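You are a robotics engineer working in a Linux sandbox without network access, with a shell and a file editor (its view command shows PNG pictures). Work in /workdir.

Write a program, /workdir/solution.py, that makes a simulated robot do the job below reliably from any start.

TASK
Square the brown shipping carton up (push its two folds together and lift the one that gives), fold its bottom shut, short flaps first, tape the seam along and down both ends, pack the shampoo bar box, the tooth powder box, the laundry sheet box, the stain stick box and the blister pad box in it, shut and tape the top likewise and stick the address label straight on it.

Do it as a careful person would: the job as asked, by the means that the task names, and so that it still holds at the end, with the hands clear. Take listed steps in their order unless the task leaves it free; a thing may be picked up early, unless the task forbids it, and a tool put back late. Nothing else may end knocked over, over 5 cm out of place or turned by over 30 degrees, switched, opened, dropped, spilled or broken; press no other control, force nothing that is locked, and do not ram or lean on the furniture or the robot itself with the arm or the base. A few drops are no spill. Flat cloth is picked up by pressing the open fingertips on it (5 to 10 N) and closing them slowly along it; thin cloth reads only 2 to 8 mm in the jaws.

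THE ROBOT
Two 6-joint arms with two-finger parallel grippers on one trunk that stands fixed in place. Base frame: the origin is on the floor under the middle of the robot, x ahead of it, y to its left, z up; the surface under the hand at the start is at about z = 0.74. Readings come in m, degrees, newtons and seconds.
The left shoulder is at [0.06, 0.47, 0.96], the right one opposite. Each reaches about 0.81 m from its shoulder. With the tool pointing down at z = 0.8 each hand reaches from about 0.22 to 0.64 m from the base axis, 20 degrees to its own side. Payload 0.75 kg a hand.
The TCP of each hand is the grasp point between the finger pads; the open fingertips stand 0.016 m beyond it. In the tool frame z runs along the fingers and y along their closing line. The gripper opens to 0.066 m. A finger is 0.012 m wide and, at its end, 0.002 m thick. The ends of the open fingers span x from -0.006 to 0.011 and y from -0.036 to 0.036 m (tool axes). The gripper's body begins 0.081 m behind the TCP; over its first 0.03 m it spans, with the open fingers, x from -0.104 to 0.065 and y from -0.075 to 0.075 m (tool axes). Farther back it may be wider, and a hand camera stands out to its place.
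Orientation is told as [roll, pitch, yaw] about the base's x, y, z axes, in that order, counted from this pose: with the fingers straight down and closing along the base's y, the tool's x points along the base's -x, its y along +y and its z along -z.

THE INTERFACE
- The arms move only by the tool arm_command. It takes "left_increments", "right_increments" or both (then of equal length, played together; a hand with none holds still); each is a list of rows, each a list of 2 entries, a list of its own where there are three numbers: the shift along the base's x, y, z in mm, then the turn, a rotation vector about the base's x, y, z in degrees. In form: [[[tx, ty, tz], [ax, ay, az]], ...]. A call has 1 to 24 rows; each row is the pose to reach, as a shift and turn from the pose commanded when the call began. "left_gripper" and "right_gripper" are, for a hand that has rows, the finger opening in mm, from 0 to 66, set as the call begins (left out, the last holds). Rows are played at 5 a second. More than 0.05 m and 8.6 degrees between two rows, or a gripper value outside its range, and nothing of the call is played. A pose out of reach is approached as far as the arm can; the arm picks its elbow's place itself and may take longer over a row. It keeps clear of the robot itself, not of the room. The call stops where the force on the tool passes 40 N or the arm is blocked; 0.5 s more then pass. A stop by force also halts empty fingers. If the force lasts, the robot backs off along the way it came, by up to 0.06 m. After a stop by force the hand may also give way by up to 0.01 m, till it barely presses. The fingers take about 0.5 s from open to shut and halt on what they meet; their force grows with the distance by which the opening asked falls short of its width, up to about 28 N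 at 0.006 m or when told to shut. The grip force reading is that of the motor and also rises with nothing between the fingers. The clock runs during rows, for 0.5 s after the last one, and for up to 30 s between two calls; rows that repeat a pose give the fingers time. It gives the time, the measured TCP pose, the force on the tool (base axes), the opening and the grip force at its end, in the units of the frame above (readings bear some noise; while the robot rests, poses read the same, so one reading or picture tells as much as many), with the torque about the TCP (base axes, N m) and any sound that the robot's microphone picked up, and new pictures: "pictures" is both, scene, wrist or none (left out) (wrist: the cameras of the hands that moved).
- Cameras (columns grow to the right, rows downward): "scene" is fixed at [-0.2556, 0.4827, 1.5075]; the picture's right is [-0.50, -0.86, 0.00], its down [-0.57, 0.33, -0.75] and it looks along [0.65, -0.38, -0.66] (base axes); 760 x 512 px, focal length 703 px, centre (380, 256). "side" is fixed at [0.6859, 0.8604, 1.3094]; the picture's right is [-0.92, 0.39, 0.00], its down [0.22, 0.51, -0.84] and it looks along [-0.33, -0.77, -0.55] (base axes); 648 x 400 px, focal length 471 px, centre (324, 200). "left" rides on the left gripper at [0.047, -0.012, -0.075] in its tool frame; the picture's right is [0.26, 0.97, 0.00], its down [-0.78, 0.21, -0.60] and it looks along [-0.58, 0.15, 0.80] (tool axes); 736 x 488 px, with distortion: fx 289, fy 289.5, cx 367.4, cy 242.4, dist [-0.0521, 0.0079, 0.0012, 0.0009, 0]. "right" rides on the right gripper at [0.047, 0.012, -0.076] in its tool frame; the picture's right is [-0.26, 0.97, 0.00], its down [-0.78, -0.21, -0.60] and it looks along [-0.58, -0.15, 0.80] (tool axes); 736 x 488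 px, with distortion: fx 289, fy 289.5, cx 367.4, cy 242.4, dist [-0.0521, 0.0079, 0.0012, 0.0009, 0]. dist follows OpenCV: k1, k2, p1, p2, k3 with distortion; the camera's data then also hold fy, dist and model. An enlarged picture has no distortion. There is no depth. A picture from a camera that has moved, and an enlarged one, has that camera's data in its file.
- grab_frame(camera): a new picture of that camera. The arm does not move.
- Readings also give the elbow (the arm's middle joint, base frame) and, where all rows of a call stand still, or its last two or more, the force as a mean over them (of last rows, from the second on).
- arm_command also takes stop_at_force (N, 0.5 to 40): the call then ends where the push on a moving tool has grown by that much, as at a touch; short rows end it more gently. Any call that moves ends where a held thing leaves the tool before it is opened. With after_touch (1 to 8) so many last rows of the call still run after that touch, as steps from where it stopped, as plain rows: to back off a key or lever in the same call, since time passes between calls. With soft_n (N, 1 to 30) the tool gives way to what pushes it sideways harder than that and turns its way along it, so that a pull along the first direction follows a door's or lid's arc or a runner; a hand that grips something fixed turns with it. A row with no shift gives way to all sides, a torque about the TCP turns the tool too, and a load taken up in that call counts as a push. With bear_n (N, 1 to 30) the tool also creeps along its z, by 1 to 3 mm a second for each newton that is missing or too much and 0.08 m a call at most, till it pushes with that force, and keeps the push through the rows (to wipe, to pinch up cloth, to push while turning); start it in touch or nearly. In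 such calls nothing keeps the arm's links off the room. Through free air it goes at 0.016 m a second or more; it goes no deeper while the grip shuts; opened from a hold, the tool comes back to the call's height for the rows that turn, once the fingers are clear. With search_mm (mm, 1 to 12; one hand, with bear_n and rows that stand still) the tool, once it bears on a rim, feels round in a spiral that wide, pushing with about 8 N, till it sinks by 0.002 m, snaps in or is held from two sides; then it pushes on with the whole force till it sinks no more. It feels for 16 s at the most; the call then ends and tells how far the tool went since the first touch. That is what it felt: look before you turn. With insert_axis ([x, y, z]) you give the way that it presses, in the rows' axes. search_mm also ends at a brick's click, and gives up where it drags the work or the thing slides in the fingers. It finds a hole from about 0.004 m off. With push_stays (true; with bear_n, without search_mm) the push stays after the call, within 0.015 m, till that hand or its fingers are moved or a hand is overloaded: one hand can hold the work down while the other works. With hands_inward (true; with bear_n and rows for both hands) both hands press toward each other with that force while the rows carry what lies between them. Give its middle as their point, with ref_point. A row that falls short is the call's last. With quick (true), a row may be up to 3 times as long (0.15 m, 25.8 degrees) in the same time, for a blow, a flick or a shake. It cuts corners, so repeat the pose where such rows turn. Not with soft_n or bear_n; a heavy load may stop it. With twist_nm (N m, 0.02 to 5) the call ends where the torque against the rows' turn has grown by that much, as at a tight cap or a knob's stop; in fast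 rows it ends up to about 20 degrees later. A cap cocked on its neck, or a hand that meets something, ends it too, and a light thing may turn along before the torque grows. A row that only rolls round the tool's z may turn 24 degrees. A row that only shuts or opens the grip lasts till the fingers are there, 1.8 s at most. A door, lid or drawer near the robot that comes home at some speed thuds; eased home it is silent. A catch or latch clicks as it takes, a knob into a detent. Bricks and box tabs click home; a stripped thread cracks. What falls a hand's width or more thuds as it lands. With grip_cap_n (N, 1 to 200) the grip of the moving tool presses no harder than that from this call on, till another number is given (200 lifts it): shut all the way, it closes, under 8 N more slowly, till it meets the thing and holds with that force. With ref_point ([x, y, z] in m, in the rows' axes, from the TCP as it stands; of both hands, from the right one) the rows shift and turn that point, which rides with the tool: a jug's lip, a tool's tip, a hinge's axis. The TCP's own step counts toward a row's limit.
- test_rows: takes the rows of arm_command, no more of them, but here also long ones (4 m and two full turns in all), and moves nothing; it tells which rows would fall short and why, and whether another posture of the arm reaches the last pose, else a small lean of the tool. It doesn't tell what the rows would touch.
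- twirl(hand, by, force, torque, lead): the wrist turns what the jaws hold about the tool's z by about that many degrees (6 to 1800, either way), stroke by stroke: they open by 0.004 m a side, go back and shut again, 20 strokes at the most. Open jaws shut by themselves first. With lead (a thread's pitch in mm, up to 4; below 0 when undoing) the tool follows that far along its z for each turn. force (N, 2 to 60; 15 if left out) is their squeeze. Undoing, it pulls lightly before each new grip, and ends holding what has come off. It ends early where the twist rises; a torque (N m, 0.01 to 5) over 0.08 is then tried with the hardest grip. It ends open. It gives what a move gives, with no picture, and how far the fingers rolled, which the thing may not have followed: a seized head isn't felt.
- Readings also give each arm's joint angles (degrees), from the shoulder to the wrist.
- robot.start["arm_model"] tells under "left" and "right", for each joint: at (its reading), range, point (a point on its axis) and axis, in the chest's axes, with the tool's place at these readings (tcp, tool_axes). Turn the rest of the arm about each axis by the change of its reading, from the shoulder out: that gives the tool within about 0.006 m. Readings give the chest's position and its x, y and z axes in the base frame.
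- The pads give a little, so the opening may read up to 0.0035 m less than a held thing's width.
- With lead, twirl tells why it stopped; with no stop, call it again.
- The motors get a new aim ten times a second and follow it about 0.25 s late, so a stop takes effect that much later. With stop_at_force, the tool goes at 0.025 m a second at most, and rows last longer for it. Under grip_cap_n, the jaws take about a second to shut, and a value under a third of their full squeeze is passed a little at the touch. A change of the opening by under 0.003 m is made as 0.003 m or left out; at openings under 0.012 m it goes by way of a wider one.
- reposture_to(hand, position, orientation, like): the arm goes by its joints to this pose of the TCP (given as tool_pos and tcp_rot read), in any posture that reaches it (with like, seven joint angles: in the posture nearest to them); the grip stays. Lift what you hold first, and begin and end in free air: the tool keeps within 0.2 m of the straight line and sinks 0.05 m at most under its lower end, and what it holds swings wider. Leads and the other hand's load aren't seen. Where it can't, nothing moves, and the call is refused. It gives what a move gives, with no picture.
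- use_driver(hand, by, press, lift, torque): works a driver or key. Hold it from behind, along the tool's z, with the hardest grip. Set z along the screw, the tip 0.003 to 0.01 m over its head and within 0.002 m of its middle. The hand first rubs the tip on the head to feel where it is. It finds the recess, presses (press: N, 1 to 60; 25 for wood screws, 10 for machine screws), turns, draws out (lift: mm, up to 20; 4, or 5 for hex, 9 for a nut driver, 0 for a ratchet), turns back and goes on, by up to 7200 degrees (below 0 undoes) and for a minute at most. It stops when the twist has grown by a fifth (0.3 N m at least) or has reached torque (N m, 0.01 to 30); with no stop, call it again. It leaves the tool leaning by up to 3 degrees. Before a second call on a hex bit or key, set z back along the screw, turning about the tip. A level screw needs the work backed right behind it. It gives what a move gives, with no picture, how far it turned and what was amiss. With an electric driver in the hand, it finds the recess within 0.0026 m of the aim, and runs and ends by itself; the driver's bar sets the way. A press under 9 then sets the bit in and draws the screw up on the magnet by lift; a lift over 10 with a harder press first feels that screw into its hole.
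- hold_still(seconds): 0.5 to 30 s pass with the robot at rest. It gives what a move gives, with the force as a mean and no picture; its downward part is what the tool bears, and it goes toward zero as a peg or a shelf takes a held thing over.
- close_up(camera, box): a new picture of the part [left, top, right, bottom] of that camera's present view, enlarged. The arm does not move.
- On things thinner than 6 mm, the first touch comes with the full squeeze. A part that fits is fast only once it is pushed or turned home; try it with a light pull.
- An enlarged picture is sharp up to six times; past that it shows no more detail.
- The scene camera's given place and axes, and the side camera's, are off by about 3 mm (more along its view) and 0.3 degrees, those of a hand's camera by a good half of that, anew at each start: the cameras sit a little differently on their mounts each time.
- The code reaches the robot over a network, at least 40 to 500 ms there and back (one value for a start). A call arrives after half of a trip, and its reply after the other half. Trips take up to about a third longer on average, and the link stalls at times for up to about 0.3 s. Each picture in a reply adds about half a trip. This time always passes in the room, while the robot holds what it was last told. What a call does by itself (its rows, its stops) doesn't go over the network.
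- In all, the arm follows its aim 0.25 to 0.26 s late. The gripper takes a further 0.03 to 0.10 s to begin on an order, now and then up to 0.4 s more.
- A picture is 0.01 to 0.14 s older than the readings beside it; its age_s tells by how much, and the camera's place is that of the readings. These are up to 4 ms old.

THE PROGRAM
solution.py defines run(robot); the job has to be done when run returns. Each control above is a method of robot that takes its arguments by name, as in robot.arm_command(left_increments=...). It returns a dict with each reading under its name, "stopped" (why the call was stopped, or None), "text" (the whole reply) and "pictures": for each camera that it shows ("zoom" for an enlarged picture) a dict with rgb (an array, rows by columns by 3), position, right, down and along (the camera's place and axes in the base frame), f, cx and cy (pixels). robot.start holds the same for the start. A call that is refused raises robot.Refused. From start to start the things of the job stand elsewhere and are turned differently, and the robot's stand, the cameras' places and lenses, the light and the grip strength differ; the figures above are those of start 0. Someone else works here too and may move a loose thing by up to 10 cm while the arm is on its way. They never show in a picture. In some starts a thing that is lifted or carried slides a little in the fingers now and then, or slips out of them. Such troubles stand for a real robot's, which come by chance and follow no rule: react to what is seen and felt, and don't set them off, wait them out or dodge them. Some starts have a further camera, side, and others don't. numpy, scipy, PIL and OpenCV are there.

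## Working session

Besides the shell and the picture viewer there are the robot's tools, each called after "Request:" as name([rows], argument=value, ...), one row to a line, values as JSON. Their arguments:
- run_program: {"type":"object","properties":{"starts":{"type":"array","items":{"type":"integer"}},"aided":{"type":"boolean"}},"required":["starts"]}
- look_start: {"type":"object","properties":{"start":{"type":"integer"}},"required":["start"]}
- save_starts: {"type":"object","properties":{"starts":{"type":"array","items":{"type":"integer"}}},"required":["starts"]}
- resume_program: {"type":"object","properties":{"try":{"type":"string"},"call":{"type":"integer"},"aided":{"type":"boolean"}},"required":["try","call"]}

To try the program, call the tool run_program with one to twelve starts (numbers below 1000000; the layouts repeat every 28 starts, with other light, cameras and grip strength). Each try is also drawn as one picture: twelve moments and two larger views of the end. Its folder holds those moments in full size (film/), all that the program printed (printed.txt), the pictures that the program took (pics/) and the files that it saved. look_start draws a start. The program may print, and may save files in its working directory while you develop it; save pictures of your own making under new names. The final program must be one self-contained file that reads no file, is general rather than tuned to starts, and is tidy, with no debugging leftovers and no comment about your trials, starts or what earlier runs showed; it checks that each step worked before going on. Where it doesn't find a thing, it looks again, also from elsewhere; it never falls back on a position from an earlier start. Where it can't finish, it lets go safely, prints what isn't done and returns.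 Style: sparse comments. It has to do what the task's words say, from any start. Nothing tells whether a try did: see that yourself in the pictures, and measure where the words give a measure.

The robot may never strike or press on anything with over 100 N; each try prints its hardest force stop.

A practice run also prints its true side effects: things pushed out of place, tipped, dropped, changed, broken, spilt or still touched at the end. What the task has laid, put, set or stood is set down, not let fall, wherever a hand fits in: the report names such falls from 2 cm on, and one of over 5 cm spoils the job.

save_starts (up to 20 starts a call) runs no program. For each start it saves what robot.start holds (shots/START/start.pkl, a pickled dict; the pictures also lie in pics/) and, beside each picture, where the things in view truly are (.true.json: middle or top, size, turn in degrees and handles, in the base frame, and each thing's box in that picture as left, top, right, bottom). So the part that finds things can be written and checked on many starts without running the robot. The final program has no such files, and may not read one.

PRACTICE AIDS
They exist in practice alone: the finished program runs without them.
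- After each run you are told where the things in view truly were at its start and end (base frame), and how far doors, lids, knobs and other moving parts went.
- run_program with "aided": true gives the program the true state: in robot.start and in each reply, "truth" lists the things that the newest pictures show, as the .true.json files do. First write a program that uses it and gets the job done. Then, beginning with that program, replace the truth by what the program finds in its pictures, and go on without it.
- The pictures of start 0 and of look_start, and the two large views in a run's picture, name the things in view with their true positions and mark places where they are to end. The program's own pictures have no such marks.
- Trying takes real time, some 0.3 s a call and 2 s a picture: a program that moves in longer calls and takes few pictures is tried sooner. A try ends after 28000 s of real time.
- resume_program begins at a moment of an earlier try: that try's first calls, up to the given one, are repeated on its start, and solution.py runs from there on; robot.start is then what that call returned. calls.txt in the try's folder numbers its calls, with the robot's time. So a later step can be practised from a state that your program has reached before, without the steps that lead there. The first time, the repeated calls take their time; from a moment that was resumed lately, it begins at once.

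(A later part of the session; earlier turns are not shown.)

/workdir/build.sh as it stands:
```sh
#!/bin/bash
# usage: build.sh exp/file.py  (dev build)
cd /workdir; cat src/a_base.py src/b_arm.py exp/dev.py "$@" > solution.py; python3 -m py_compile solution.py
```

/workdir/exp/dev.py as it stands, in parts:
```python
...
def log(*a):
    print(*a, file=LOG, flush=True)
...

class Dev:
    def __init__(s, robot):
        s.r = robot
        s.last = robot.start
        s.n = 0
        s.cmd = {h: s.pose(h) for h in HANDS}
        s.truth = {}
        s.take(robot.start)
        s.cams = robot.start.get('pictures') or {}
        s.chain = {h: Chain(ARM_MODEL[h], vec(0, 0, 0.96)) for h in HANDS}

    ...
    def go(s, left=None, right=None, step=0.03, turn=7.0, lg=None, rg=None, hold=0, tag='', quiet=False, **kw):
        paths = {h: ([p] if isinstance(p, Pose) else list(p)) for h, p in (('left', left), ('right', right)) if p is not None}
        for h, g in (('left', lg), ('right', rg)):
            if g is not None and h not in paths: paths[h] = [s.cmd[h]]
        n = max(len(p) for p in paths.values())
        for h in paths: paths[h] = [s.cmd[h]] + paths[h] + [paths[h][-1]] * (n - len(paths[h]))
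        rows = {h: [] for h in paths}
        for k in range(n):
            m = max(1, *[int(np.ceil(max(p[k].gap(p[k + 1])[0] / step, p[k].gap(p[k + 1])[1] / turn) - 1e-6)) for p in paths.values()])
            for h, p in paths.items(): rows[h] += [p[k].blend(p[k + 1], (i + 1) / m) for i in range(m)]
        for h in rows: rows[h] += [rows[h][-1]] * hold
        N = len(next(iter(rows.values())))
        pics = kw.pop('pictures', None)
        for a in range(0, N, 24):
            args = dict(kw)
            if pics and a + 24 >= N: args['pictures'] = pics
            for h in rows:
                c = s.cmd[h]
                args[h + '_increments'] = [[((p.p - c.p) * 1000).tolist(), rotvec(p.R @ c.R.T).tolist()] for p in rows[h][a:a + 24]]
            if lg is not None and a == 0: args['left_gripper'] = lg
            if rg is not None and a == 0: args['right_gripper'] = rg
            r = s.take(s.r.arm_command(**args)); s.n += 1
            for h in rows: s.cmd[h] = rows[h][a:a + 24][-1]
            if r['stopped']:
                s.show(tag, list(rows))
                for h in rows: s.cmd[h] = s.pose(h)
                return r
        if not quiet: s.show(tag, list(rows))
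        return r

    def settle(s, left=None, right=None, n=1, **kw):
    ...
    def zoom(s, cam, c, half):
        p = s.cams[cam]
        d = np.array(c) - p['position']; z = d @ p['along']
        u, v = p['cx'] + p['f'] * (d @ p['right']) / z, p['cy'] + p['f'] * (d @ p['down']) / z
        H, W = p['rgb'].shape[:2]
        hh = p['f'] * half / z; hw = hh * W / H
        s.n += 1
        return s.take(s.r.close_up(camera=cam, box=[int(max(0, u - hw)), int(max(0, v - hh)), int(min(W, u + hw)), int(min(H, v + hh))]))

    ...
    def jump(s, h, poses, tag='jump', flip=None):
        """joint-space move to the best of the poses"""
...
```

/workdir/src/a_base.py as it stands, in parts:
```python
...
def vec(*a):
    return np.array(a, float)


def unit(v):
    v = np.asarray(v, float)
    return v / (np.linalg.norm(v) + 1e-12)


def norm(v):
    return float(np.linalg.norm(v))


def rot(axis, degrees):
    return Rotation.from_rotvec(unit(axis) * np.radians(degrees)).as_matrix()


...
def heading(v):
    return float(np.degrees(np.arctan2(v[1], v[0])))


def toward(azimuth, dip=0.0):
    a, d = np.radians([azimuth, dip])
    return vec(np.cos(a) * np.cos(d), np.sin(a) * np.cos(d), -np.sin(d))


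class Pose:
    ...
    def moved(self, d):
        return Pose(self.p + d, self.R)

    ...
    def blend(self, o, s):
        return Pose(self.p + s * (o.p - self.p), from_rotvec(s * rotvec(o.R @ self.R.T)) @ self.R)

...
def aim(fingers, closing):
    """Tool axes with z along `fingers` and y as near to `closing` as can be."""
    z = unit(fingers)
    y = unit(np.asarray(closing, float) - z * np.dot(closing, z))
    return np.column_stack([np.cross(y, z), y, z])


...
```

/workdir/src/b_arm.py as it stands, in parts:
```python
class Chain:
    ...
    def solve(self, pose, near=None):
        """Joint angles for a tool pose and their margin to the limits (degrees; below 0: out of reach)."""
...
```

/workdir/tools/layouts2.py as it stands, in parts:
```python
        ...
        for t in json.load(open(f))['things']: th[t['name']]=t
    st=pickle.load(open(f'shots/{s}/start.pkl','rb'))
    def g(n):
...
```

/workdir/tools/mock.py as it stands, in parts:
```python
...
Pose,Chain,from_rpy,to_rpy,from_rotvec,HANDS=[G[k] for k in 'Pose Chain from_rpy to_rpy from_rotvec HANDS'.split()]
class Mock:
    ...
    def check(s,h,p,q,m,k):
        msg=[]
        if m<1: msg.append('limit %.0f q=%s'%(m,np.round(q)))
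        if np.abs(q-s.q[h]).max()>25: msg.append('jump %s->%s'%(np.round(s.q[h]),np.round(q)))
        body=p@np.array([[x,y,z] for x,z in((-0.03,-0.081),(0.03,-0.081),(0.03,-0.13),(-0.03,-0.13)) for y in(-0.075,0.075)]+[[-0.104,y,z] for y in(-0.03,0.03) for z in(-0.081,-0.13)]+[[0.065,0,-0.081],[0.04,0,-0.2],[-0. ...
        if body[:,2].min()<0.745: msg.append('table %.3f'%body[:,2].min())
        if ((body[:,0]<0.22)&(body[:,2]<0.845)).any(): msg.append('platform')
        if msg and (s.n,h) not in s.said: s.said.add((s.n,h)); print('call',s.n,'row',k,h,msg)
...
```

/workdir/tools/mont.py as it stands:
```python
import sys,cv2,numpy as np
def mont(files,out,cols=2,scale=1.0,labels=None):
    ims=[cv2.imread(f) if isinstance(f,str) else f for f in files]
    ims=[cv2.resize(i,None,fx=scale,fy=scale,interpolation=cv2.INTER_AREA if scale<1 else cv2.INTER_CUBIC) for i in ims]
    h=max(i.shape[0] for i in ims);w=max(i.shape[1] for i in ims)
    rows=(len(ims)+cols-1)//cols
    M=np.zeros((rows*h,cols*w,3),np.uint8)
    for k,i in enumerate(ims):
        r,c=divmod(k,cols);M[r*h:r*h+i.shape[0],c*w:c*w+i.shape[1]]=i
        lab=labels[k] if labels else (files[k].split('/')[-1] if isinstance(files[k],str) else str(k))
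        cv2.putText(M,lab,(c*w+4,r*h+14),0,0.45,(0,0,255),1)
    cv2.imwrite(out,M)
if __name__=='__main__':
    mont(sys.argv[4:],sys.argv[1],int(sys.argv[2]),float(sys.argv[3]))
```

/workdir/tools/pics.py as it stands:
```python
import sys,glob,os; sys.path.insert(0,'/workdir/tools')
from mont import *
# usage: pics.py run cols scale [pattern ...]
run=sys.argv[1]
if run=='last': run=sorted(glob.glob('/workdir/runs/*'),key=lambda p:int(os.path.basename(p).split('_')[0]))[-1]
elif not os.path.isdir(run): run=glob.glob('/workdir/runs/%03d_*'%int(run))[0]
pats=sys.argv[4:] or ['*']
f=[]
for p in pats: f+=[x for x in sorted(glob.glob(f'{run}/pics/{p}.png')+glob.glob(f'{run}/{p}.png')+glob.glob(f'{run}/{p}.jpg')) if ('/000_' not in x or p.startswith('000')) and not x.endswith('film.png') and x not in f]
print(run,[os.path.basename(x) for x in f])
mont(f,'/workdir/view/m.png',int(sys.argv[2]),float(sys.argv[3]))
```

View /workdir/view/m.png

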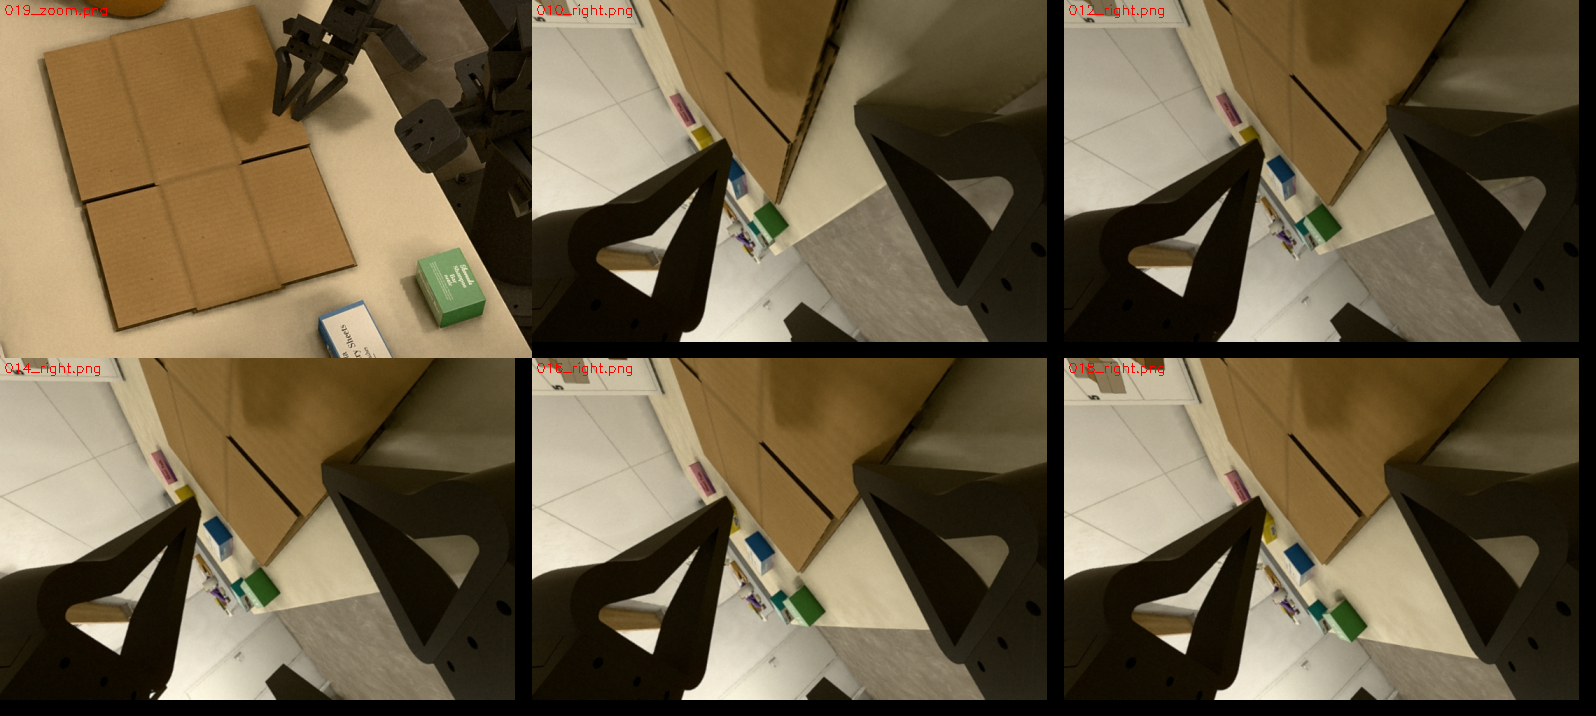

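```bash
cd /workdir; sed -i 's/body\[:,0\]<0.22/body[:,0]<0.185/' tools/mock.py; python3 - <<'E'
import pickle
pos={s:[round(float(x),2) for x in pickle.load(open(f'shots/{s}/start.pkl','rb'))['pictures']['scene']['position']] for s in range(28)}
s=open('exp/dev.py').read()
s=s.replace("class Dev:","LAYOUTS = %r\n\n\ndef layout(robot):\n    p = robot.start['pictures']['scene']['position']\n    return min(LAYOUTS, key=lambda k: norm(p - LAYOUTS[k]))\n\n\nclass Dev:"%pos)
s=s.replace("            for h in rows: s.cmd[h] = rows[h][a:a + 24][-1]\n","            for h in rows: s.cmd[h] = rows[h][a:a + 24][-1]\n            s.rec.append(dict(cmd={h: (s.cmd[h].p, s.cmd[h].R) for h in HANDS}, rows={h: [(p.p, p.R) for p in rows[h][a:a + 24]] for h in rows}, r={k: v for k, v in r.items() if k != 'pictures'}))\n")
s=s.replace("        s.n = 0\n","        s.n = 0\n        s.rec = []\n")
open('exp/dev.py','w').write(s)
E
cat > exp/e4.py <<'E'
def calib(d):
    C=d.truth['C']; c0=vec(*C['centre'][:2],0.74); e=toward(C['yaw']); mid=c0+0.085*e
    rng=np.random.default_rng(5)
    cam={'left':(vec(.047,-.012,-.075),unit([-.58,.15,.8])),'right':(vec(.047,.012,-.076),unit([-.58,-.15,.8]))}
    def sample(h):
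        sg=1 if h=='left' else -1
        while True:
            p=vec(rng.uniform(0.27,0.52),mid[1]+sg*rng.uniform(0.14,0.3),rng.uniform(0.9,1.1))
            z=toward(heading(mid-p)+rng.uniform(-40,40),rng.uniform(35,100))
            R=rot(z,rng.uniform(-70,70))@aim(z,np.cross(Z,toward(heading(mid-p))))
            P=Pose(p,R); v=R.T@(mid-P@cam[h][0])
            if unit(v)@unit(cam[h][1]+vec(0.25,0,0.2))<0.93: continue
            q=d.q(h); ok=True
            for s in np.linspace(0,1,20):
                q2,m=d.chain[h].solve(d.cmd[h].blend(P,s),q)
                if m<12 and s>0.2 or q2[4]<20: ok=False;break
                q=q2
            if ok: return P
    for k in range(12):
        d.go(left=sample('left'),right=sample('right'),pictures='wrist',quiet=True,step=0.04,turn=8)
        for j in range(2):
            d.go(**{h:Pose(d.cmd[h].p+rng.normal(0,0.012,3),from_rotvec(rng.normal(0,2,3))@d.cmd[h].R) for h in HANDS},quiet=True,step=0.01)
    pickle.dump(d.rec,open('rec.pkl','wb'))
def gun(d):
    G=d.truth['red tape gun']; g=Pose([*G['centre'][:2],0.769],rot(Z,G['yaw']))
    P=Pose(g@vec(-0.055,-0.019,-0.008),aim(-Z,g.R[:,1]))
    d.go(right=P.moved(0.12*Z),quiet=True)
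    d.settle(right=P.moved(0.05*Z),pictures='wrist')
    d.settle(right=P,step=0.01,pictures='wrist')
    d.go(rg=0,hold=3,pictures='wrist')
    d.go(right=d.cmd['right'].moved(0.12*Z),step=0.015,pictures='both'); log(d.truth['red tape gun'])
    d.zoom('scene',g.p+0.1*Z,0.15); log(d.truth['red tape gun'])
    T=Pose([0.45,-0.05,1.05],aim(toward(55),toward(55-90)))
    d.go(right=Pose([0.42,-0.2,1.05],aim(toward(45,45),toward(90+10))),quiet=True)
    d.go(right=T,pictures='both',turn=5); log(d.truth['red tape gun'])
    d.zoom('scene',T.p-0.1*Z,0.15); d.zoom('side',T.p-0.1*Z,0.15);log(d.truth['red tape gun'])
def run(robot):
    d=Dev(robot); log(time.strftime('%H:%M:%S'))
    (gun if layout(robot)==23 else calib)(d)
    log(time.strftime('%H:%M:%S'))
E
./build.sh exp/e4.py; python3 tools/mock.py 23 11 9 22; python3 tools/mock.py 23; grep -A1 '^\[' /tmp/mock/log.txt | grep -o 'q=.*'
```

```text
start 23 calls 11 t 20
call 7 row 3 right ['jump [ 35.  -9. 119.  30.  36. -65.]->[ 29.  -8. 126.  54.  30. -91.]']
call 10 row 0 right ['jump [  23.    0.  132.   96.   29. -135.]->[  26.    0.  124.   69.   25. -102.]']
start 11 calls 36 t 60
start 9 calls 36 t 61
start 22 calls 36 t 60
start 23 calls 11 t 20
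q=[ 28  19 116   0  45  31]
q=[ 28  27 117   0  37  31]
q=[ 28  27 117   0  37  31]
q=[ 28  11 112   0  57  31]
q=[ 43  16 112 161  39  15]
```

```bash
cd /workdir; python3 - <<'E'
s=open('exp/e4.py').read()
s=s.replace("aim(-Z,g.R[:,1]))\n    d.go(right=P.moved(0.12*Z),quiet=True)","aim(-Z,-g.R[:,1]))\n    d.jump('right',P.moved(0.15*Z),flip=False)")
s=s.replace("""    T=Pose([0.45,-0.05,1.05],aim(toward(55),toward(55-90)))
    d.go(right=Pose([0.42,-0.2,1.05],aim(toward(45,45),toward(90+10))),quiet=True)
""","""    T=Pose([0.5,-0.05,1.05],aim(toward(55),toward(55+90)))
    d.go(right=[d.cmd['right'].moved(0.1*Z),Pose([0.42,-0.2,1.05],aim(-Z,toward(-130))),Pose([0.42,-0.2,1.05],aim(-Z,toward(145)))],quiet=True)
""")
open('exp/e4.py','w').write(s)
E
./build.sh exp/e4.py; python3 tools/mock.py 23; grep -A1 '^\[' /tmp/mock/log.txt | grep -o 'q=.*'
```

```text
call 8 row 13 right ['jump [ 36.  10. 102.  75.  18. -83.]->[  37.   12.  103.  101.   18. -108.]']
start 23 calls 10 t 20
q=[  28    8  110    0   63 -149]
q=[  28   19  116    0   45 -149]
q=[  28   27  117    0   37 -149]
q=[  28   27  117    0   37 -149]
q=[  28   11  112    0   57 -149]
q=[  38   21  102  152   37 -157]/workdir/tools/mock.py:51: UserWarning: Gimbal lock detected. Setting third angle to zero since it is not possible to uniquely determine all angles.
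  return s.reply()
/workdir/tools/mock.py:57: UserWarning: Gimbal lock detected. Setting third angle to zero since it is not possible to uniquely determine all angles.
  def close_up(s,**a): s.n+=1; return s.reply()
```

Request:
run_program(starts=[23,11,9,22], aided=true)

```text
start 23: the program ran to its end; ended at 19 s after 10 calls; force stops 0; side effects: wj gun is still touched; picture: runs/012_start23/film.png
truly, at the start (base frame, m): brown shipping carton middle [0.492, 0.143, 0.742], turned -91.0 degrees; shampoo bar box middle [0.3, 0.195, 0.757], turned -110.0 degrees; brown shipping carton inside top [0.448, 0.144, 0.828], turned -91.0 degrees; tooth powder box middle [0.34, 0.46, 0.758], turned -67.0 degrees; laundry sheet box middle [0.441, 0.515, 0.755], turned 105.0 degrees; stain stick box middle [0.641, 0.31, 0.756], turned 14.0 degrees; blister pad box middle [0.385, 0.315, 0.753], turned 166.0 degrees; address label middle [0.431, -0.468, 0.815], turned -82.0 degrees; label feeder middle [0.457, -0.464, 0.777], turned -82.0 degrees; brown shipping carton left bottom flap middle [0.403, 0.18, 0.749], turned to 0.0 degrees (shut 90.0, open 0.0); brown shipping carton left wall middle [0.493, 0.178, 0.749], turned to 2.0 degrees (shut 90.0, open 0.0); red tape gun middle [0.44, -0.284, 0.769], turned -3.0 degrees; brown shipping carton front bottom flap middle [0.398, 0.145, 0.742], turned to 0.0 degrees (shut 90.0, open 0.0); brown shipping carton left top flap middle [0.583, 0.176, 0.749], turned to 0.0 degrees (shut 90.0, open 0.0); brown shipping carton front top flap middle [0.586, 0.141, 0.742], turned to 0.0 degrees (shut 90.0, open 0.0)
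truly, at the end (base frame, m): brown shipping carton middle [0.492, 0.143, 0.742], turned -91.0 degrees; shampoo bar box middle [0.3, 0.195, 0.757], turned -110.0 degrees; brown shipping carton inside top [0.448, 0.144, 0.828], turned -91.0 degrees; tooth powder box middle [0.34, 0.46, 0.758], turned -67.0 degrees; laundry sheet box middle [0.441, 0.515, 0.755], turned 105.0 degrees; stain stick box middle [0.641, 0.31, 0.756], turned 14.0 degrees; blister pad box middle [0.385, 0.315, 0.753], turned 166.0 degrees; address label middle [0.431, -0.468, 0.815], turned -82.0 degrees; red tape gun middle [0.507, -0.026, 0.969], turned 57.0 degrees; brown shipping carton back wall middle [0.488, -0.027, 0.752], turned to 178.0 degrees (shut 90.0, open 0.0); brown shipping carton back bottom flap middle [0.395, -0.025, 0.752], turned to 0.0 degrees (shut 90.0, open 0.0); brown shipping carton back top flap middle [0.582, -0.029, 0.752], turned to 0.0 degrees (shut 90.0, open 0.0); brown shipping carton right bottom flap middle [0.398, -0.06, 0.745], turned to -0.0 degrees (shut 90.0, open 0.0); brown shipping carton front bottom flap middle [0.398, 0.145, 0.742], turned to 0.0 degrees (shut 90.0, open 0.0); brown shipping carton left bottom flap middle [0.403, 0.18, 0.749], turned to 0.0 degrees (shut 90.0, open 0.0); brown shipping carton left wall middle [0.493, 0.178, 0.749], turned to 2.0 degrees (shut 90.0, open 0.0)
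truly, parts that move: brown shipping carton left bottom flap turns from 90 (shut) to 0 (open) degrees: 0 at the start, 0 to 0 on the way, 0 at the end; brown shipping carton left wall turns from 90 (shut) to 0 (open) degrees: 2 at the start, 2 to 2 on the way, 2 at the end; brown shipping carton front bottom flap turns from 90 (shut) to 0 (open) degrees: 0 at the start, 0 to 0 on the way, 0 at the end; brown shipping carton left top flap turns from 90 (shut) to 0 (open) degrees: 0 at the start, 0 to 0 on the way, 0 at the end; brown shipping carton front top flap turns from 90 (shut) to 0 (open) degrees: 0 at the start, 0 to 0 on the way, 0 at the end; brown shipping carton right bottom flap turns from 90 (shut) to 0 (open) degrees: -0 at the start, -0 to -0 on the way, -0 at the end; brown shipping carton back bottom flap turns from 90 (shut) to 0 (open) degrees: 0 at the start, 0 to 0 on the way, 0 at the end; brown shipping carton back wall turns from 90 (shut) to 0 (open) degrees: 178 at the start, 178 to 178 on the way, 178 at the end

start 11: the program ran to its end; ended at 63 s after 36 calls; force stops 0; side effects: none; picture: runs/012_start11/film.png
truly, at the start (base frame, m): brown shipping carton middle [0.503, 0.155, 0.742], turned -90.0 degrees; shampoo bar box middle [0.362, 0.343, 0.757], turned 88.0 degrees; brown shipping carton inside top [0.458, 0.155, 0.828], turned -90.0 degrees; tooth powder box middle [0.376, 0.525, 0.758], turned -56.0 degrees; laundry sheet box middle [0.483, 0.38, 0.755], turned -88.0 degrees; stain stick box middle [0.604, 0.411, 0.756], turned 93.0 degrees; blister pad box middle [0.733, 0.414, 0.753], turned -45.0 degrees; address label middle [0.613, -0.38, 0.815], turned -90.0 degrees; brown shipping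 carton back bottom flap middle [0.409, -0.015, 0.752], turned to 0.0 degrees (shut 90.0, open 0.0); brown shipping carton right bottom flap middle [0.413, -0.05, 0.745], turned to -0.0 degrees (shut 90.0, open 0.0); brown shipping carton left bottom flap middle [0.413, 0.19, 0.749], turned to 0.0 degrees (shut 90.0, open 0.0); brown shipping carton back wall middle [0.503, -0.015, 0.752], turned to 178.0 degrees (shut 90.0, open 0.0); brown shipping carton front bottom flap middle [0.409, 0.155, 0.742], turned to 0.0 degrees (shut 90.0, open 0.0); brown shipping carton left wall middle [0.503, 0.19, 0.749], turned to 2.0 degrees (shut 90.0, open 0.0); brown shipping carton back top flap middle [0.597, -0.015, 0.752], turned to 0.0 degrees (shut 90.0, open 0.0); red tape gun middle [0.517, -0.241, 0.769], turned 10.0 degrees
truly, at the end (base frame, m): brown shipping carton middle [0.503, 0.155, 0.742], turned -90.0 degrees; shampoo bar box middle [0.362, 0.343, 0.757], turned 88.0 degrees; brown shipping carton inside top [0.458, 0.155, 0.828], turned -90.0 degrees; tooth powder box middle [0.376, 0.525, 0.758], turned -56.0 degrees; laundry sheet box middle [0.483, 0.38, 0.755], turned -88.0 degrees; stain stick box middle [0.604, 0.411, 0.756], turned 93.0 degrees; blister pad box middle [0.733, 0.414, 0.753], turned -45.0 degrees; address label middle [0.613, -0.38, 0.815], turned -90.0 degrees; brown shipping carton back bottom flap middle [0.409, -0.015, 0.752], turned to 0.0 degrees (shut 90.0, open 0.0); brown shipping carton right bottom flap middle [0.413, -0.05, 0.745], turned to -0.0 degrees (shut 90.0, open 0.0); brown shipping carton back wall middle [0.503, -0.015, 0.752], turned to 178.0 degrees (shut 90.0, open 0.0); red tape gun middle [0.517, -0.241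, 0.769], turned 10.0 degrees; brown shipping carton right top flap middle [0.593, -0.05, 0.745], turned to -0.0 degrees (shut 90.0, open 0.0); brown shipping carton back top flap middle [0.597, -0.015, 0.752], turned to 0.0 degrees (shut 90.0, open 0.0); brown shipping carton front bottom flap middle [0.409, 0.155, 0.742], turned to 0.0 degrees (shut 90.0, open 0.0); brown shipping carton left bottom flap middle [0.413, 0.19, 0.749], turned to 0.0 degrees (shut 90.0, open 0.0)
truly, parts that move: brown shipping carton back bottom flap turns from 90 (shut) to 0 (open) degrees: 0 at the start, 0 to 0 on the way, 0 at the end; brown shipping carton right bottom flap turns from 90 (shut) to 0 (open) degrees: -0 at the start, -0 to -0 on the way, -0 at the end; brown shipping carton left bottom flap turns from 90 (shut) to 0 (open) degrees: 0 at the start, 0 to 0 on the way, 0 at the end; brown shipping carton back wall turns from 90 (shut) to 0 (open) degrees: 178 at the start, 178 to 178 on the way, 178 at the end; brown shipping carton front bottom flap turns from 90 (shut) to 0 (open) degrees: 0 at the start, 0 to 0 on the way, 0 at the end; brown shipping carton left wall turns from 90 (shut) to 0 (open) degrees: 2 at the start, 2 to 2 on the way, 2 at the end; brown shipping carton back top flap turns from 90 (shut) to 0 (open) degrees: 0 at the start, 0 to 0 on the way, 0 at the end; brown shipping carton right top flap turns from 90 (shut) to 0 (open) degrees: -0 at the start, -0 to -0 on the way, -0 at the end

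start 9: the program ran to its end; ended at 62 s after 36 calls; force stops 0; side effects: none; picture: runs/012_start9/film.png
truly, at the start (base frame, m): brown shipping carton middle [0.447, 0.091, 0.742], turned -94.0 degrees; shampoo bar box middle [0.374, 0.376, 0.757], turned -178.0 degrees; brown shipping carton inside top [0.402, 0.095, 0.828], turned -94.0 degrees; tooth powder box middle [0.51, 0.356, 0.758], turned -23.0 degrees; laundry sheet box middle [0.598, 0.466, 0.755], turned 5.0 degrees; stain stick box middle [0.545, 0.561, 0.756], turned -170.0 degrees; blister pad box middle [0.732, 0.308, 0.753], turned -6.0 degrees; address label middle [0.538, -0.456, 0.815], turned -97.0 degrees; brown shipping carton back bottom flap middle [0.34, -0.071, 0.752], turned to 0.0 degrees (shut 90.0, open 0.0); brown shipping carton right bottom flap middle [0.341, -0.106, 0.745], turned to -0.0 degrees (shut 90.0, open 0.0); brown shipping carton front bottom flap middle [0.353, 0.098, 0.742], turned to 0.0 degrees (shut 90.0, open 0.0); brown shipping carton back wall middle [0.434, -0.078, 0.752], turned to 178.0 degrees (shut 90.0, open 0.0); brown shipping carton left bottom flap middle [0.36, 0.133, 0.749], turned to 0.0 degrees (shut 90.0, open 0.0); brown shipping carton left wall middle [0.449, 0.126, 0.749], turned to 2.0 degrees (shut 90.0, open 0.0); brown shipping carton back top flap middle [0.527, -0.085, 0.752], turned to 0.0 degrees (shut 90.0, open 0.0); brown shipping carton front top flap middle [0.54, 0.084, 0.742], turned to 0.0 degrees (shut 90.0, open 0.0)
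truly, at the end (base frame, m): brown shipping carton middle [0.447, 0.091, 0.742], turned -94.0 degrees; shampoo bar box middle [0.374, 0.376, 0.757], turned -178.0 degrees; brown shipping carton inside top [0.402, 0.095, 0.828], turned -94.0 degrees; tooth powder box middle [0.51, 0.356, 0.758], turned -23.0 degrees; laundry sheet box middle [0.598, 0.466, 0.755], turned 5.0 degrees; stain stick box middle [0.545, 0.561, 0.756], turned -170.0 degrees; blister pad box middle [0.732, 0.308, 0.753], turned -6.0 degrees; address label middle [0.538, -0.456, 0.815], turned -97.0 degrees; brown shipping carton left wall middle [0.449, 0.126, 0.749], turned to 2.0 degrees (shut 90.0, open 0.0); brown shipping carton left bottom flap middle [0.36, 0.133, 0.749], turned to 0.0 degrees (shut 90.0, open 0.0); brown shipping carton left top flap middle [0.539, 0.119, 0.749], turned to 0.0 degrees (shut 90.0, open 0.0); brown shipping carton front bottom flap middle [0.353, 0.098, 0.742], turned to 0.0 degrees (shut 90.0, open 0.0); brown shipping carton front top flap middle [0.54, 0.084, 0.742], turned to 0.0 degrees (shut 90.0, open 0.0); brown shipping carton right bottom flap middle [0.341, -0.106, 0.745], turned to -0.0 degrees (shut 90.0, open 0.0); brown shipping carton back bottom flap middle [0.34, -0.071, 0.752], turned to 0.0 degrees (shut 90.0, open 0.0); brown shipping carton right wall middle [0.431, -0.113, 0.745], turned to 2.0 degrees (shut 90.0, open 0.0)
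truly, parts that move: brown shipping carton back bottom flap turns from 90 (shut) to 0 (open) degrees: 0 at the start, 0 to 0 on the way, 0 at the end; brown shipping carton right bottom flap turns from 90 (shut) to 0 (open) degrees: -0 at the start, -0 to -0 on the way, -0 at the end; brown shipping carton front bottom flap turns from 90 (shut) to 0 (open) degrees: 0 at the start, 0 to 0 on the way, 0 at the end; brown shipping carton back wall turns from 90 (shut) to 0 (open) degrees: 178 at the start, 178 to 178 on the way, 178 at the end; brown shipping carton left bottom flap turns from 90 (shut) to 0 (open) degrees: 0 at the start, 0 to 0 on the way, 0 at the end; brown shipping carton left wall turns from 90 (shut) to 0 (open) degrees: 2 at the start, 2 to 2 on the way, 2 at the end; brown shipping carton back top flap turns from 90 (shut) to 0 (open) degrees: 0 at the start, 0 to 0 on the way, 0 at the end; brown shipping carton front top flap turns from 90 (shut) to 0 (open) degrees: 0 at the start, 0 to 0 on the way, 0 at the end

start 22: the program ran to its end; ended at 64 s after 36 calls; force stops 0; side effects: none; picture: runs/012_start22/film.png
truly, at the start (base frame, m): brown shipping carton middle [0.402, 0.041, 0.742], turned -86.0 degrees; shampoo bar box middle [0.338, 0.303, 0.757], turned 49.0 degrees; brown shipping carton inside top [0.358, 0.038, 0.828], turned -86.0 degrees; tooth powder box middle [0.333, 0.446, 0.758], turned 85.0 degrees; laundry sheet box middle [0.433, 0.28, 0.755], turned -88.0 degrees; stain stick box middle [0.668, 0.173, 0.756], turned 108.0 degrees; blister pad box middle [0.568, 0.31, 0.753], turned -175.0 degrees; address label middle [0.563, -0.48, 0.815], turned -90.0 degrees; brown shipping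 carton back bottom flap middle [0.319, -0.134, 0.752], turned to 0.0 degrees (shut 90.0, open 0.0); brown shipping carton front bottom flap middle [0.309, 0.035, 0.742], turned to 0.0 degrees (shut 90.0, open 0.0); brown shipping carton right bottom flap middle [0.326, -0.169, 0.745], turned to -0.0 degrees (shut 90.0, open 0.0); brown shipping carton left bottom flap middle [0.31, 0.07, 0.749], turned to 0.0 degrees (shut 90.0, open 0.0); brown shipping carton back wall middle [0.413, -0.128, 0.752], turned to 178.0 degrees (shut 90.0, open 0.0); brown shipping carton left wall middle [0.4, 0.076, 0.749], turned to 2.0 degrees (shut 90.0, open 0.0); brown shipping carton right wall middle [0.415, -0.164, 0.745], turned to 2.0 degrees (shut 90.0, open 0.0); brown shipping carton left top flap middle [0.49, 0.082, 0.749], turned to 0.0 degrees (shut 90.0, open 0.0)
truly, at the end (base frame, m): brown shipping carton middle [0.402, 0.041, 0.742], turned -86.0 degrees; shampoo bar box middle [0.338, 0.303, 0.757], turned 49.0 degrees; brown shipping carton inside top [0.358, 0.038, 0.828], turned -86.0 degrees; tooth powder box middle [0.333, 0.446, 0.758], turned 85.0 degrees; laundry sheet box middle [0.433, 0.28, 0.755], turned -88.0 degrees; stain stick box middle [0.668, 0.173, 0.756], turned 108.0 degrees; blister pad box middle [0.568, 0.31, 0.753], turned -175.0 degrees; address label middle [0.563, -0.48, 0.815], turned -90.0 degrees; red tape gun middle [0.467, -0.341, 0.769], turned 10.0 degrees; brown shipping carton right wall middle [0.415, -0.164, 0.745], turned to 2.0 degrees (shut 90.0, open 0.0); brown shipping carton right bottom flap middle [0.326, -0.169, 0.745], turned to -0.0 degrees (shut 90.0, open 0.0); brown shipping carton back wall middle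 [0.413, -0.128, 0.752], turned to 178.0 degrees (shut 90.0, open 0.0); brown shipping carton back bottom flap middle [0.319, -0.134, 0.752], turned to 0.0 degrees (shut 90.0, open 0.0); brown shipping carton right top flap middle [0.505, -0.158, 0.745], turned to -0.0 degrees (shut 90.0, open 0.0); brown shipping carton left bottom flap middle [0.31, 0.07, 0.749], turned to 0.0 degrees (shut 90.0, open 0.0); brown shipping carton back top flap middle [0.507, -0.123, 0.752], turned to 0.0 degrees (shut 90.0, open 0.0)
truly, parts that move: brown shipping carton back bottom flap turns from 90 (shut) to 0 (open) degrees: 0 at the start, 0 to 0 on the way, 0 at the end; brown shipping carton front bottom flap turns from 90 (shut) to 0 (open) degrees: 0 at the start, 0 to 0 on the way, 0 at the end; brown shipping carton right bottom flap turns from 90 (shut) to 0 (open) degrees: -0 at the start, -0 to -0 on the way, -0 at the end; brown shipping carton left bottom flap turns from 90 (shut) to 0 (open) degrees: 0 at the start, 0 to 0 on the way, 0 at the end; brown shipping carton back wall turns from 90 (shut) to 0 (open) degrees: 178 at the start, 178 to 178 on the way, 178 at the end; brown shipping carton left wall turns from 90 (shut) to 0 (open) degrees: 2 at the start, 2 to 2 on the way, 2 at the end; brown shipping carton right wall turns from 90 (shut) to 0 (open) degrees: 2 at the start, 2 to 2 on the way, 2 at the end; brown shipping carton left top flap turns from 90 (shut) to 0 (open) degrees: 0 at the start, 0 to 0 on the way, 0 at the end
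```

```bash
cd /workdir; for r in runs/012_*; do echo $r $(head -1 $r/log.txt) $(tail -1 $r/log.txt); done; cut -c1-170 runs/012_start23/log.txt | grep -v '^ *$';  python3 tools/pics.py runs/012_start23 3 0.7 '*zoom' '*right' 
```

```text
runs/012_start11 09:40:09 09:43:24
runs/012_start22 09:39:58 09:43:23
runs/012_start23 09:40:13 09:41:39
runs/012_start9 09:40:03 09:43:16
09:40:13
[1] jump margin 25 t=2.5 rt=6 
     r p=[ 0.3835 -0.3015  0.9097] d=[-0.6 -1.4 -1.3] dr=[-0.3  0.4 -0.4] F=[0.1, 0.2, 2.7] w=0.0660 g=0.0 q=[  28    8  110    0   63 -149]
[2]  t=3.8 rt=11 
     r p=[ 0.3843 -0.2996  0.8118] d=[-0.4 -0.9 -0.5] dr=[-0.3  0.4 -0.4] F=[1.0, 0.3, 3.0] w=0.0660 g=0.1 q=[  28   19  116    0   45 -149]
[3]  t=5.6 rt=18 
     r p=[ 0.3832 -0.3     0.7598] d=[-1.2 -0.8 -1.7] dr=[-0.2  0.4 -0.3] F=[0.9, 0.4, 2.3] w=0.0660 g=0.1 q=[  28   27  117    0   36 -149]
[4]  t=7.2 rt=25 
     r p=[ 0.3829 -0.3008  0.7582] d=[-1.5 -1.6 -3.3] dr=[-0.3  0.5 -0.6] F=[1.9, 1.0, 3.1] w=0.0208 g=33.2 q=[  28   27  117    0   36 -149]
[5]  t=9.4 rt=37 
     r p=[ 0.3767 -0.3045  0.8664] d=[ -7.7  -5.3 -15.1] dr=[-1.2  2.3  0.2] F=[1.7, 0.6, -8.8] w=0.0208 g=32.9 q=[  28   12  114    0   56 -150]
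{'name': 'red tape gun', 'centre': [0.436, -0.29, 0.847], 'size': [0.307, 0.125, 0.058], 'yaw': -3.0, 'tilt': 35, 'foot_top_z': [0.733, 0.961], 'handles': [[0.359, -0.303
{'name': 'red tape gun', 'centre': [0.436, -0.29, 0.847], 'size': [0.307, 0.125, 0.058], 'yaw': -3.0, 'tilt': 35, 'foot_top_z': [0.733, 0.961], 'handles': [[0.359, -0.303
[8]  t=18.9 rt=81 
     r p=[ 0.4983 -0.054   1.0298] d=[ -1.7  -4.  -20.2] dr=[-2.1  2.4 -0.1] F=[-5.2, -5.8, -1.6] w=0.0208 g=33.4 q=[  38   22  104  150   36 -156]
{'name': 'red tape gun', 'centre': [0.507, -0.026, 0.968], 'size': [0.307, 0.125, 0.058], 'yaw': 57.0, 'tilt': 129, 'foot_top_z': [0.83, 1.106], 'handles': [[0.46, -0.066
{'name': 'red tape gun', 'centre': [0.507, -0.026, 0.969], 'size': [0.307, 0.125, 0.058], 'yaw': 57.0, 'tilt': 129, 'foot_top_z': [0.831, 1.107], 'handles': [[0.461, -0.0
09:41:39
runs/012_start23 ['007_zoom.png', '011_zoom.png', '012_zoom.png', '002_right.png', '003_right.png', '005_right.png', '006_right.png', '010_right.png']
```

View /workdir/view/m.png

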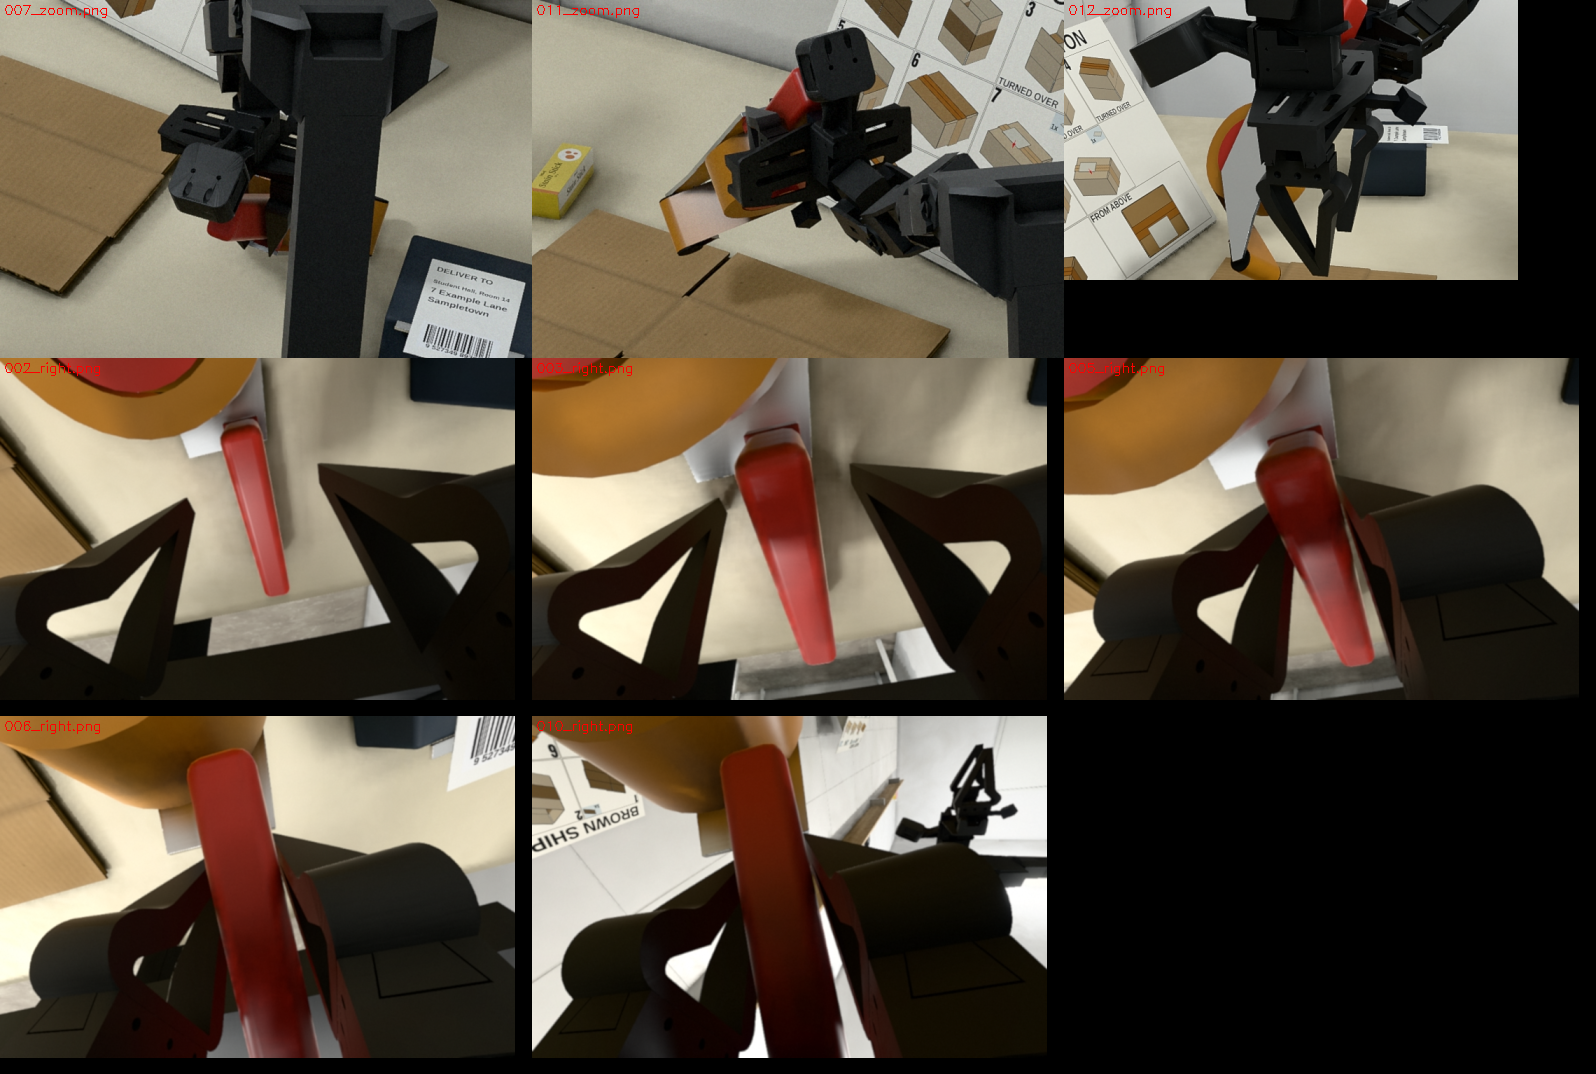

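```bash
cd /workdir; ls; ls exp src tools runs; wc -l src/* exp/* tools/*; cat build.sh
```

```text
__pycache__
build.sh
exp
pics
runs
shots
solution.py
src
start0
tools
view
exp:
dev.py
e1.py
e2.py
e3.py
e4.py

runs:
003_start7
004_start8
005_start0
006_start0
007_start3
008_start12
008_start23
009_start11
009_start12
010_start11
010_start12
011_start11
012_start11
012_start22
012_start23
012_start9

src:
a_base.py
b_arm.py

tools:
last.sh
layouts.py
layouts2.py
lg.sh
mock.py
mont.py
pics.py
t_ik.py
tri.py
   89 src/a_base.py
   48 src/b_arm.py
  138 exp/dev.py
   17 exp/e1.py
   22 exp/e2.py
   48 exp/e3.py
   40 exp/e4.py
    2 tools/last.sh
   10 tools/layouts.py
   13 tools/layouts2.py
    3 tools/lg.sh
   60 tools/mock.py
   14 tools/mont.py
   11 tools/pics.py
   11 tools/t_ik.py
    9 tools/tri.py
  535 total
#!/bin/bash
# usage: build.sh exp/file.py  (dev build)
cd /workdir; cat src/a_base.py src/b_arm.py exp/dev.py "$@" > solution.py; python3 -m py_compile solution.py
```

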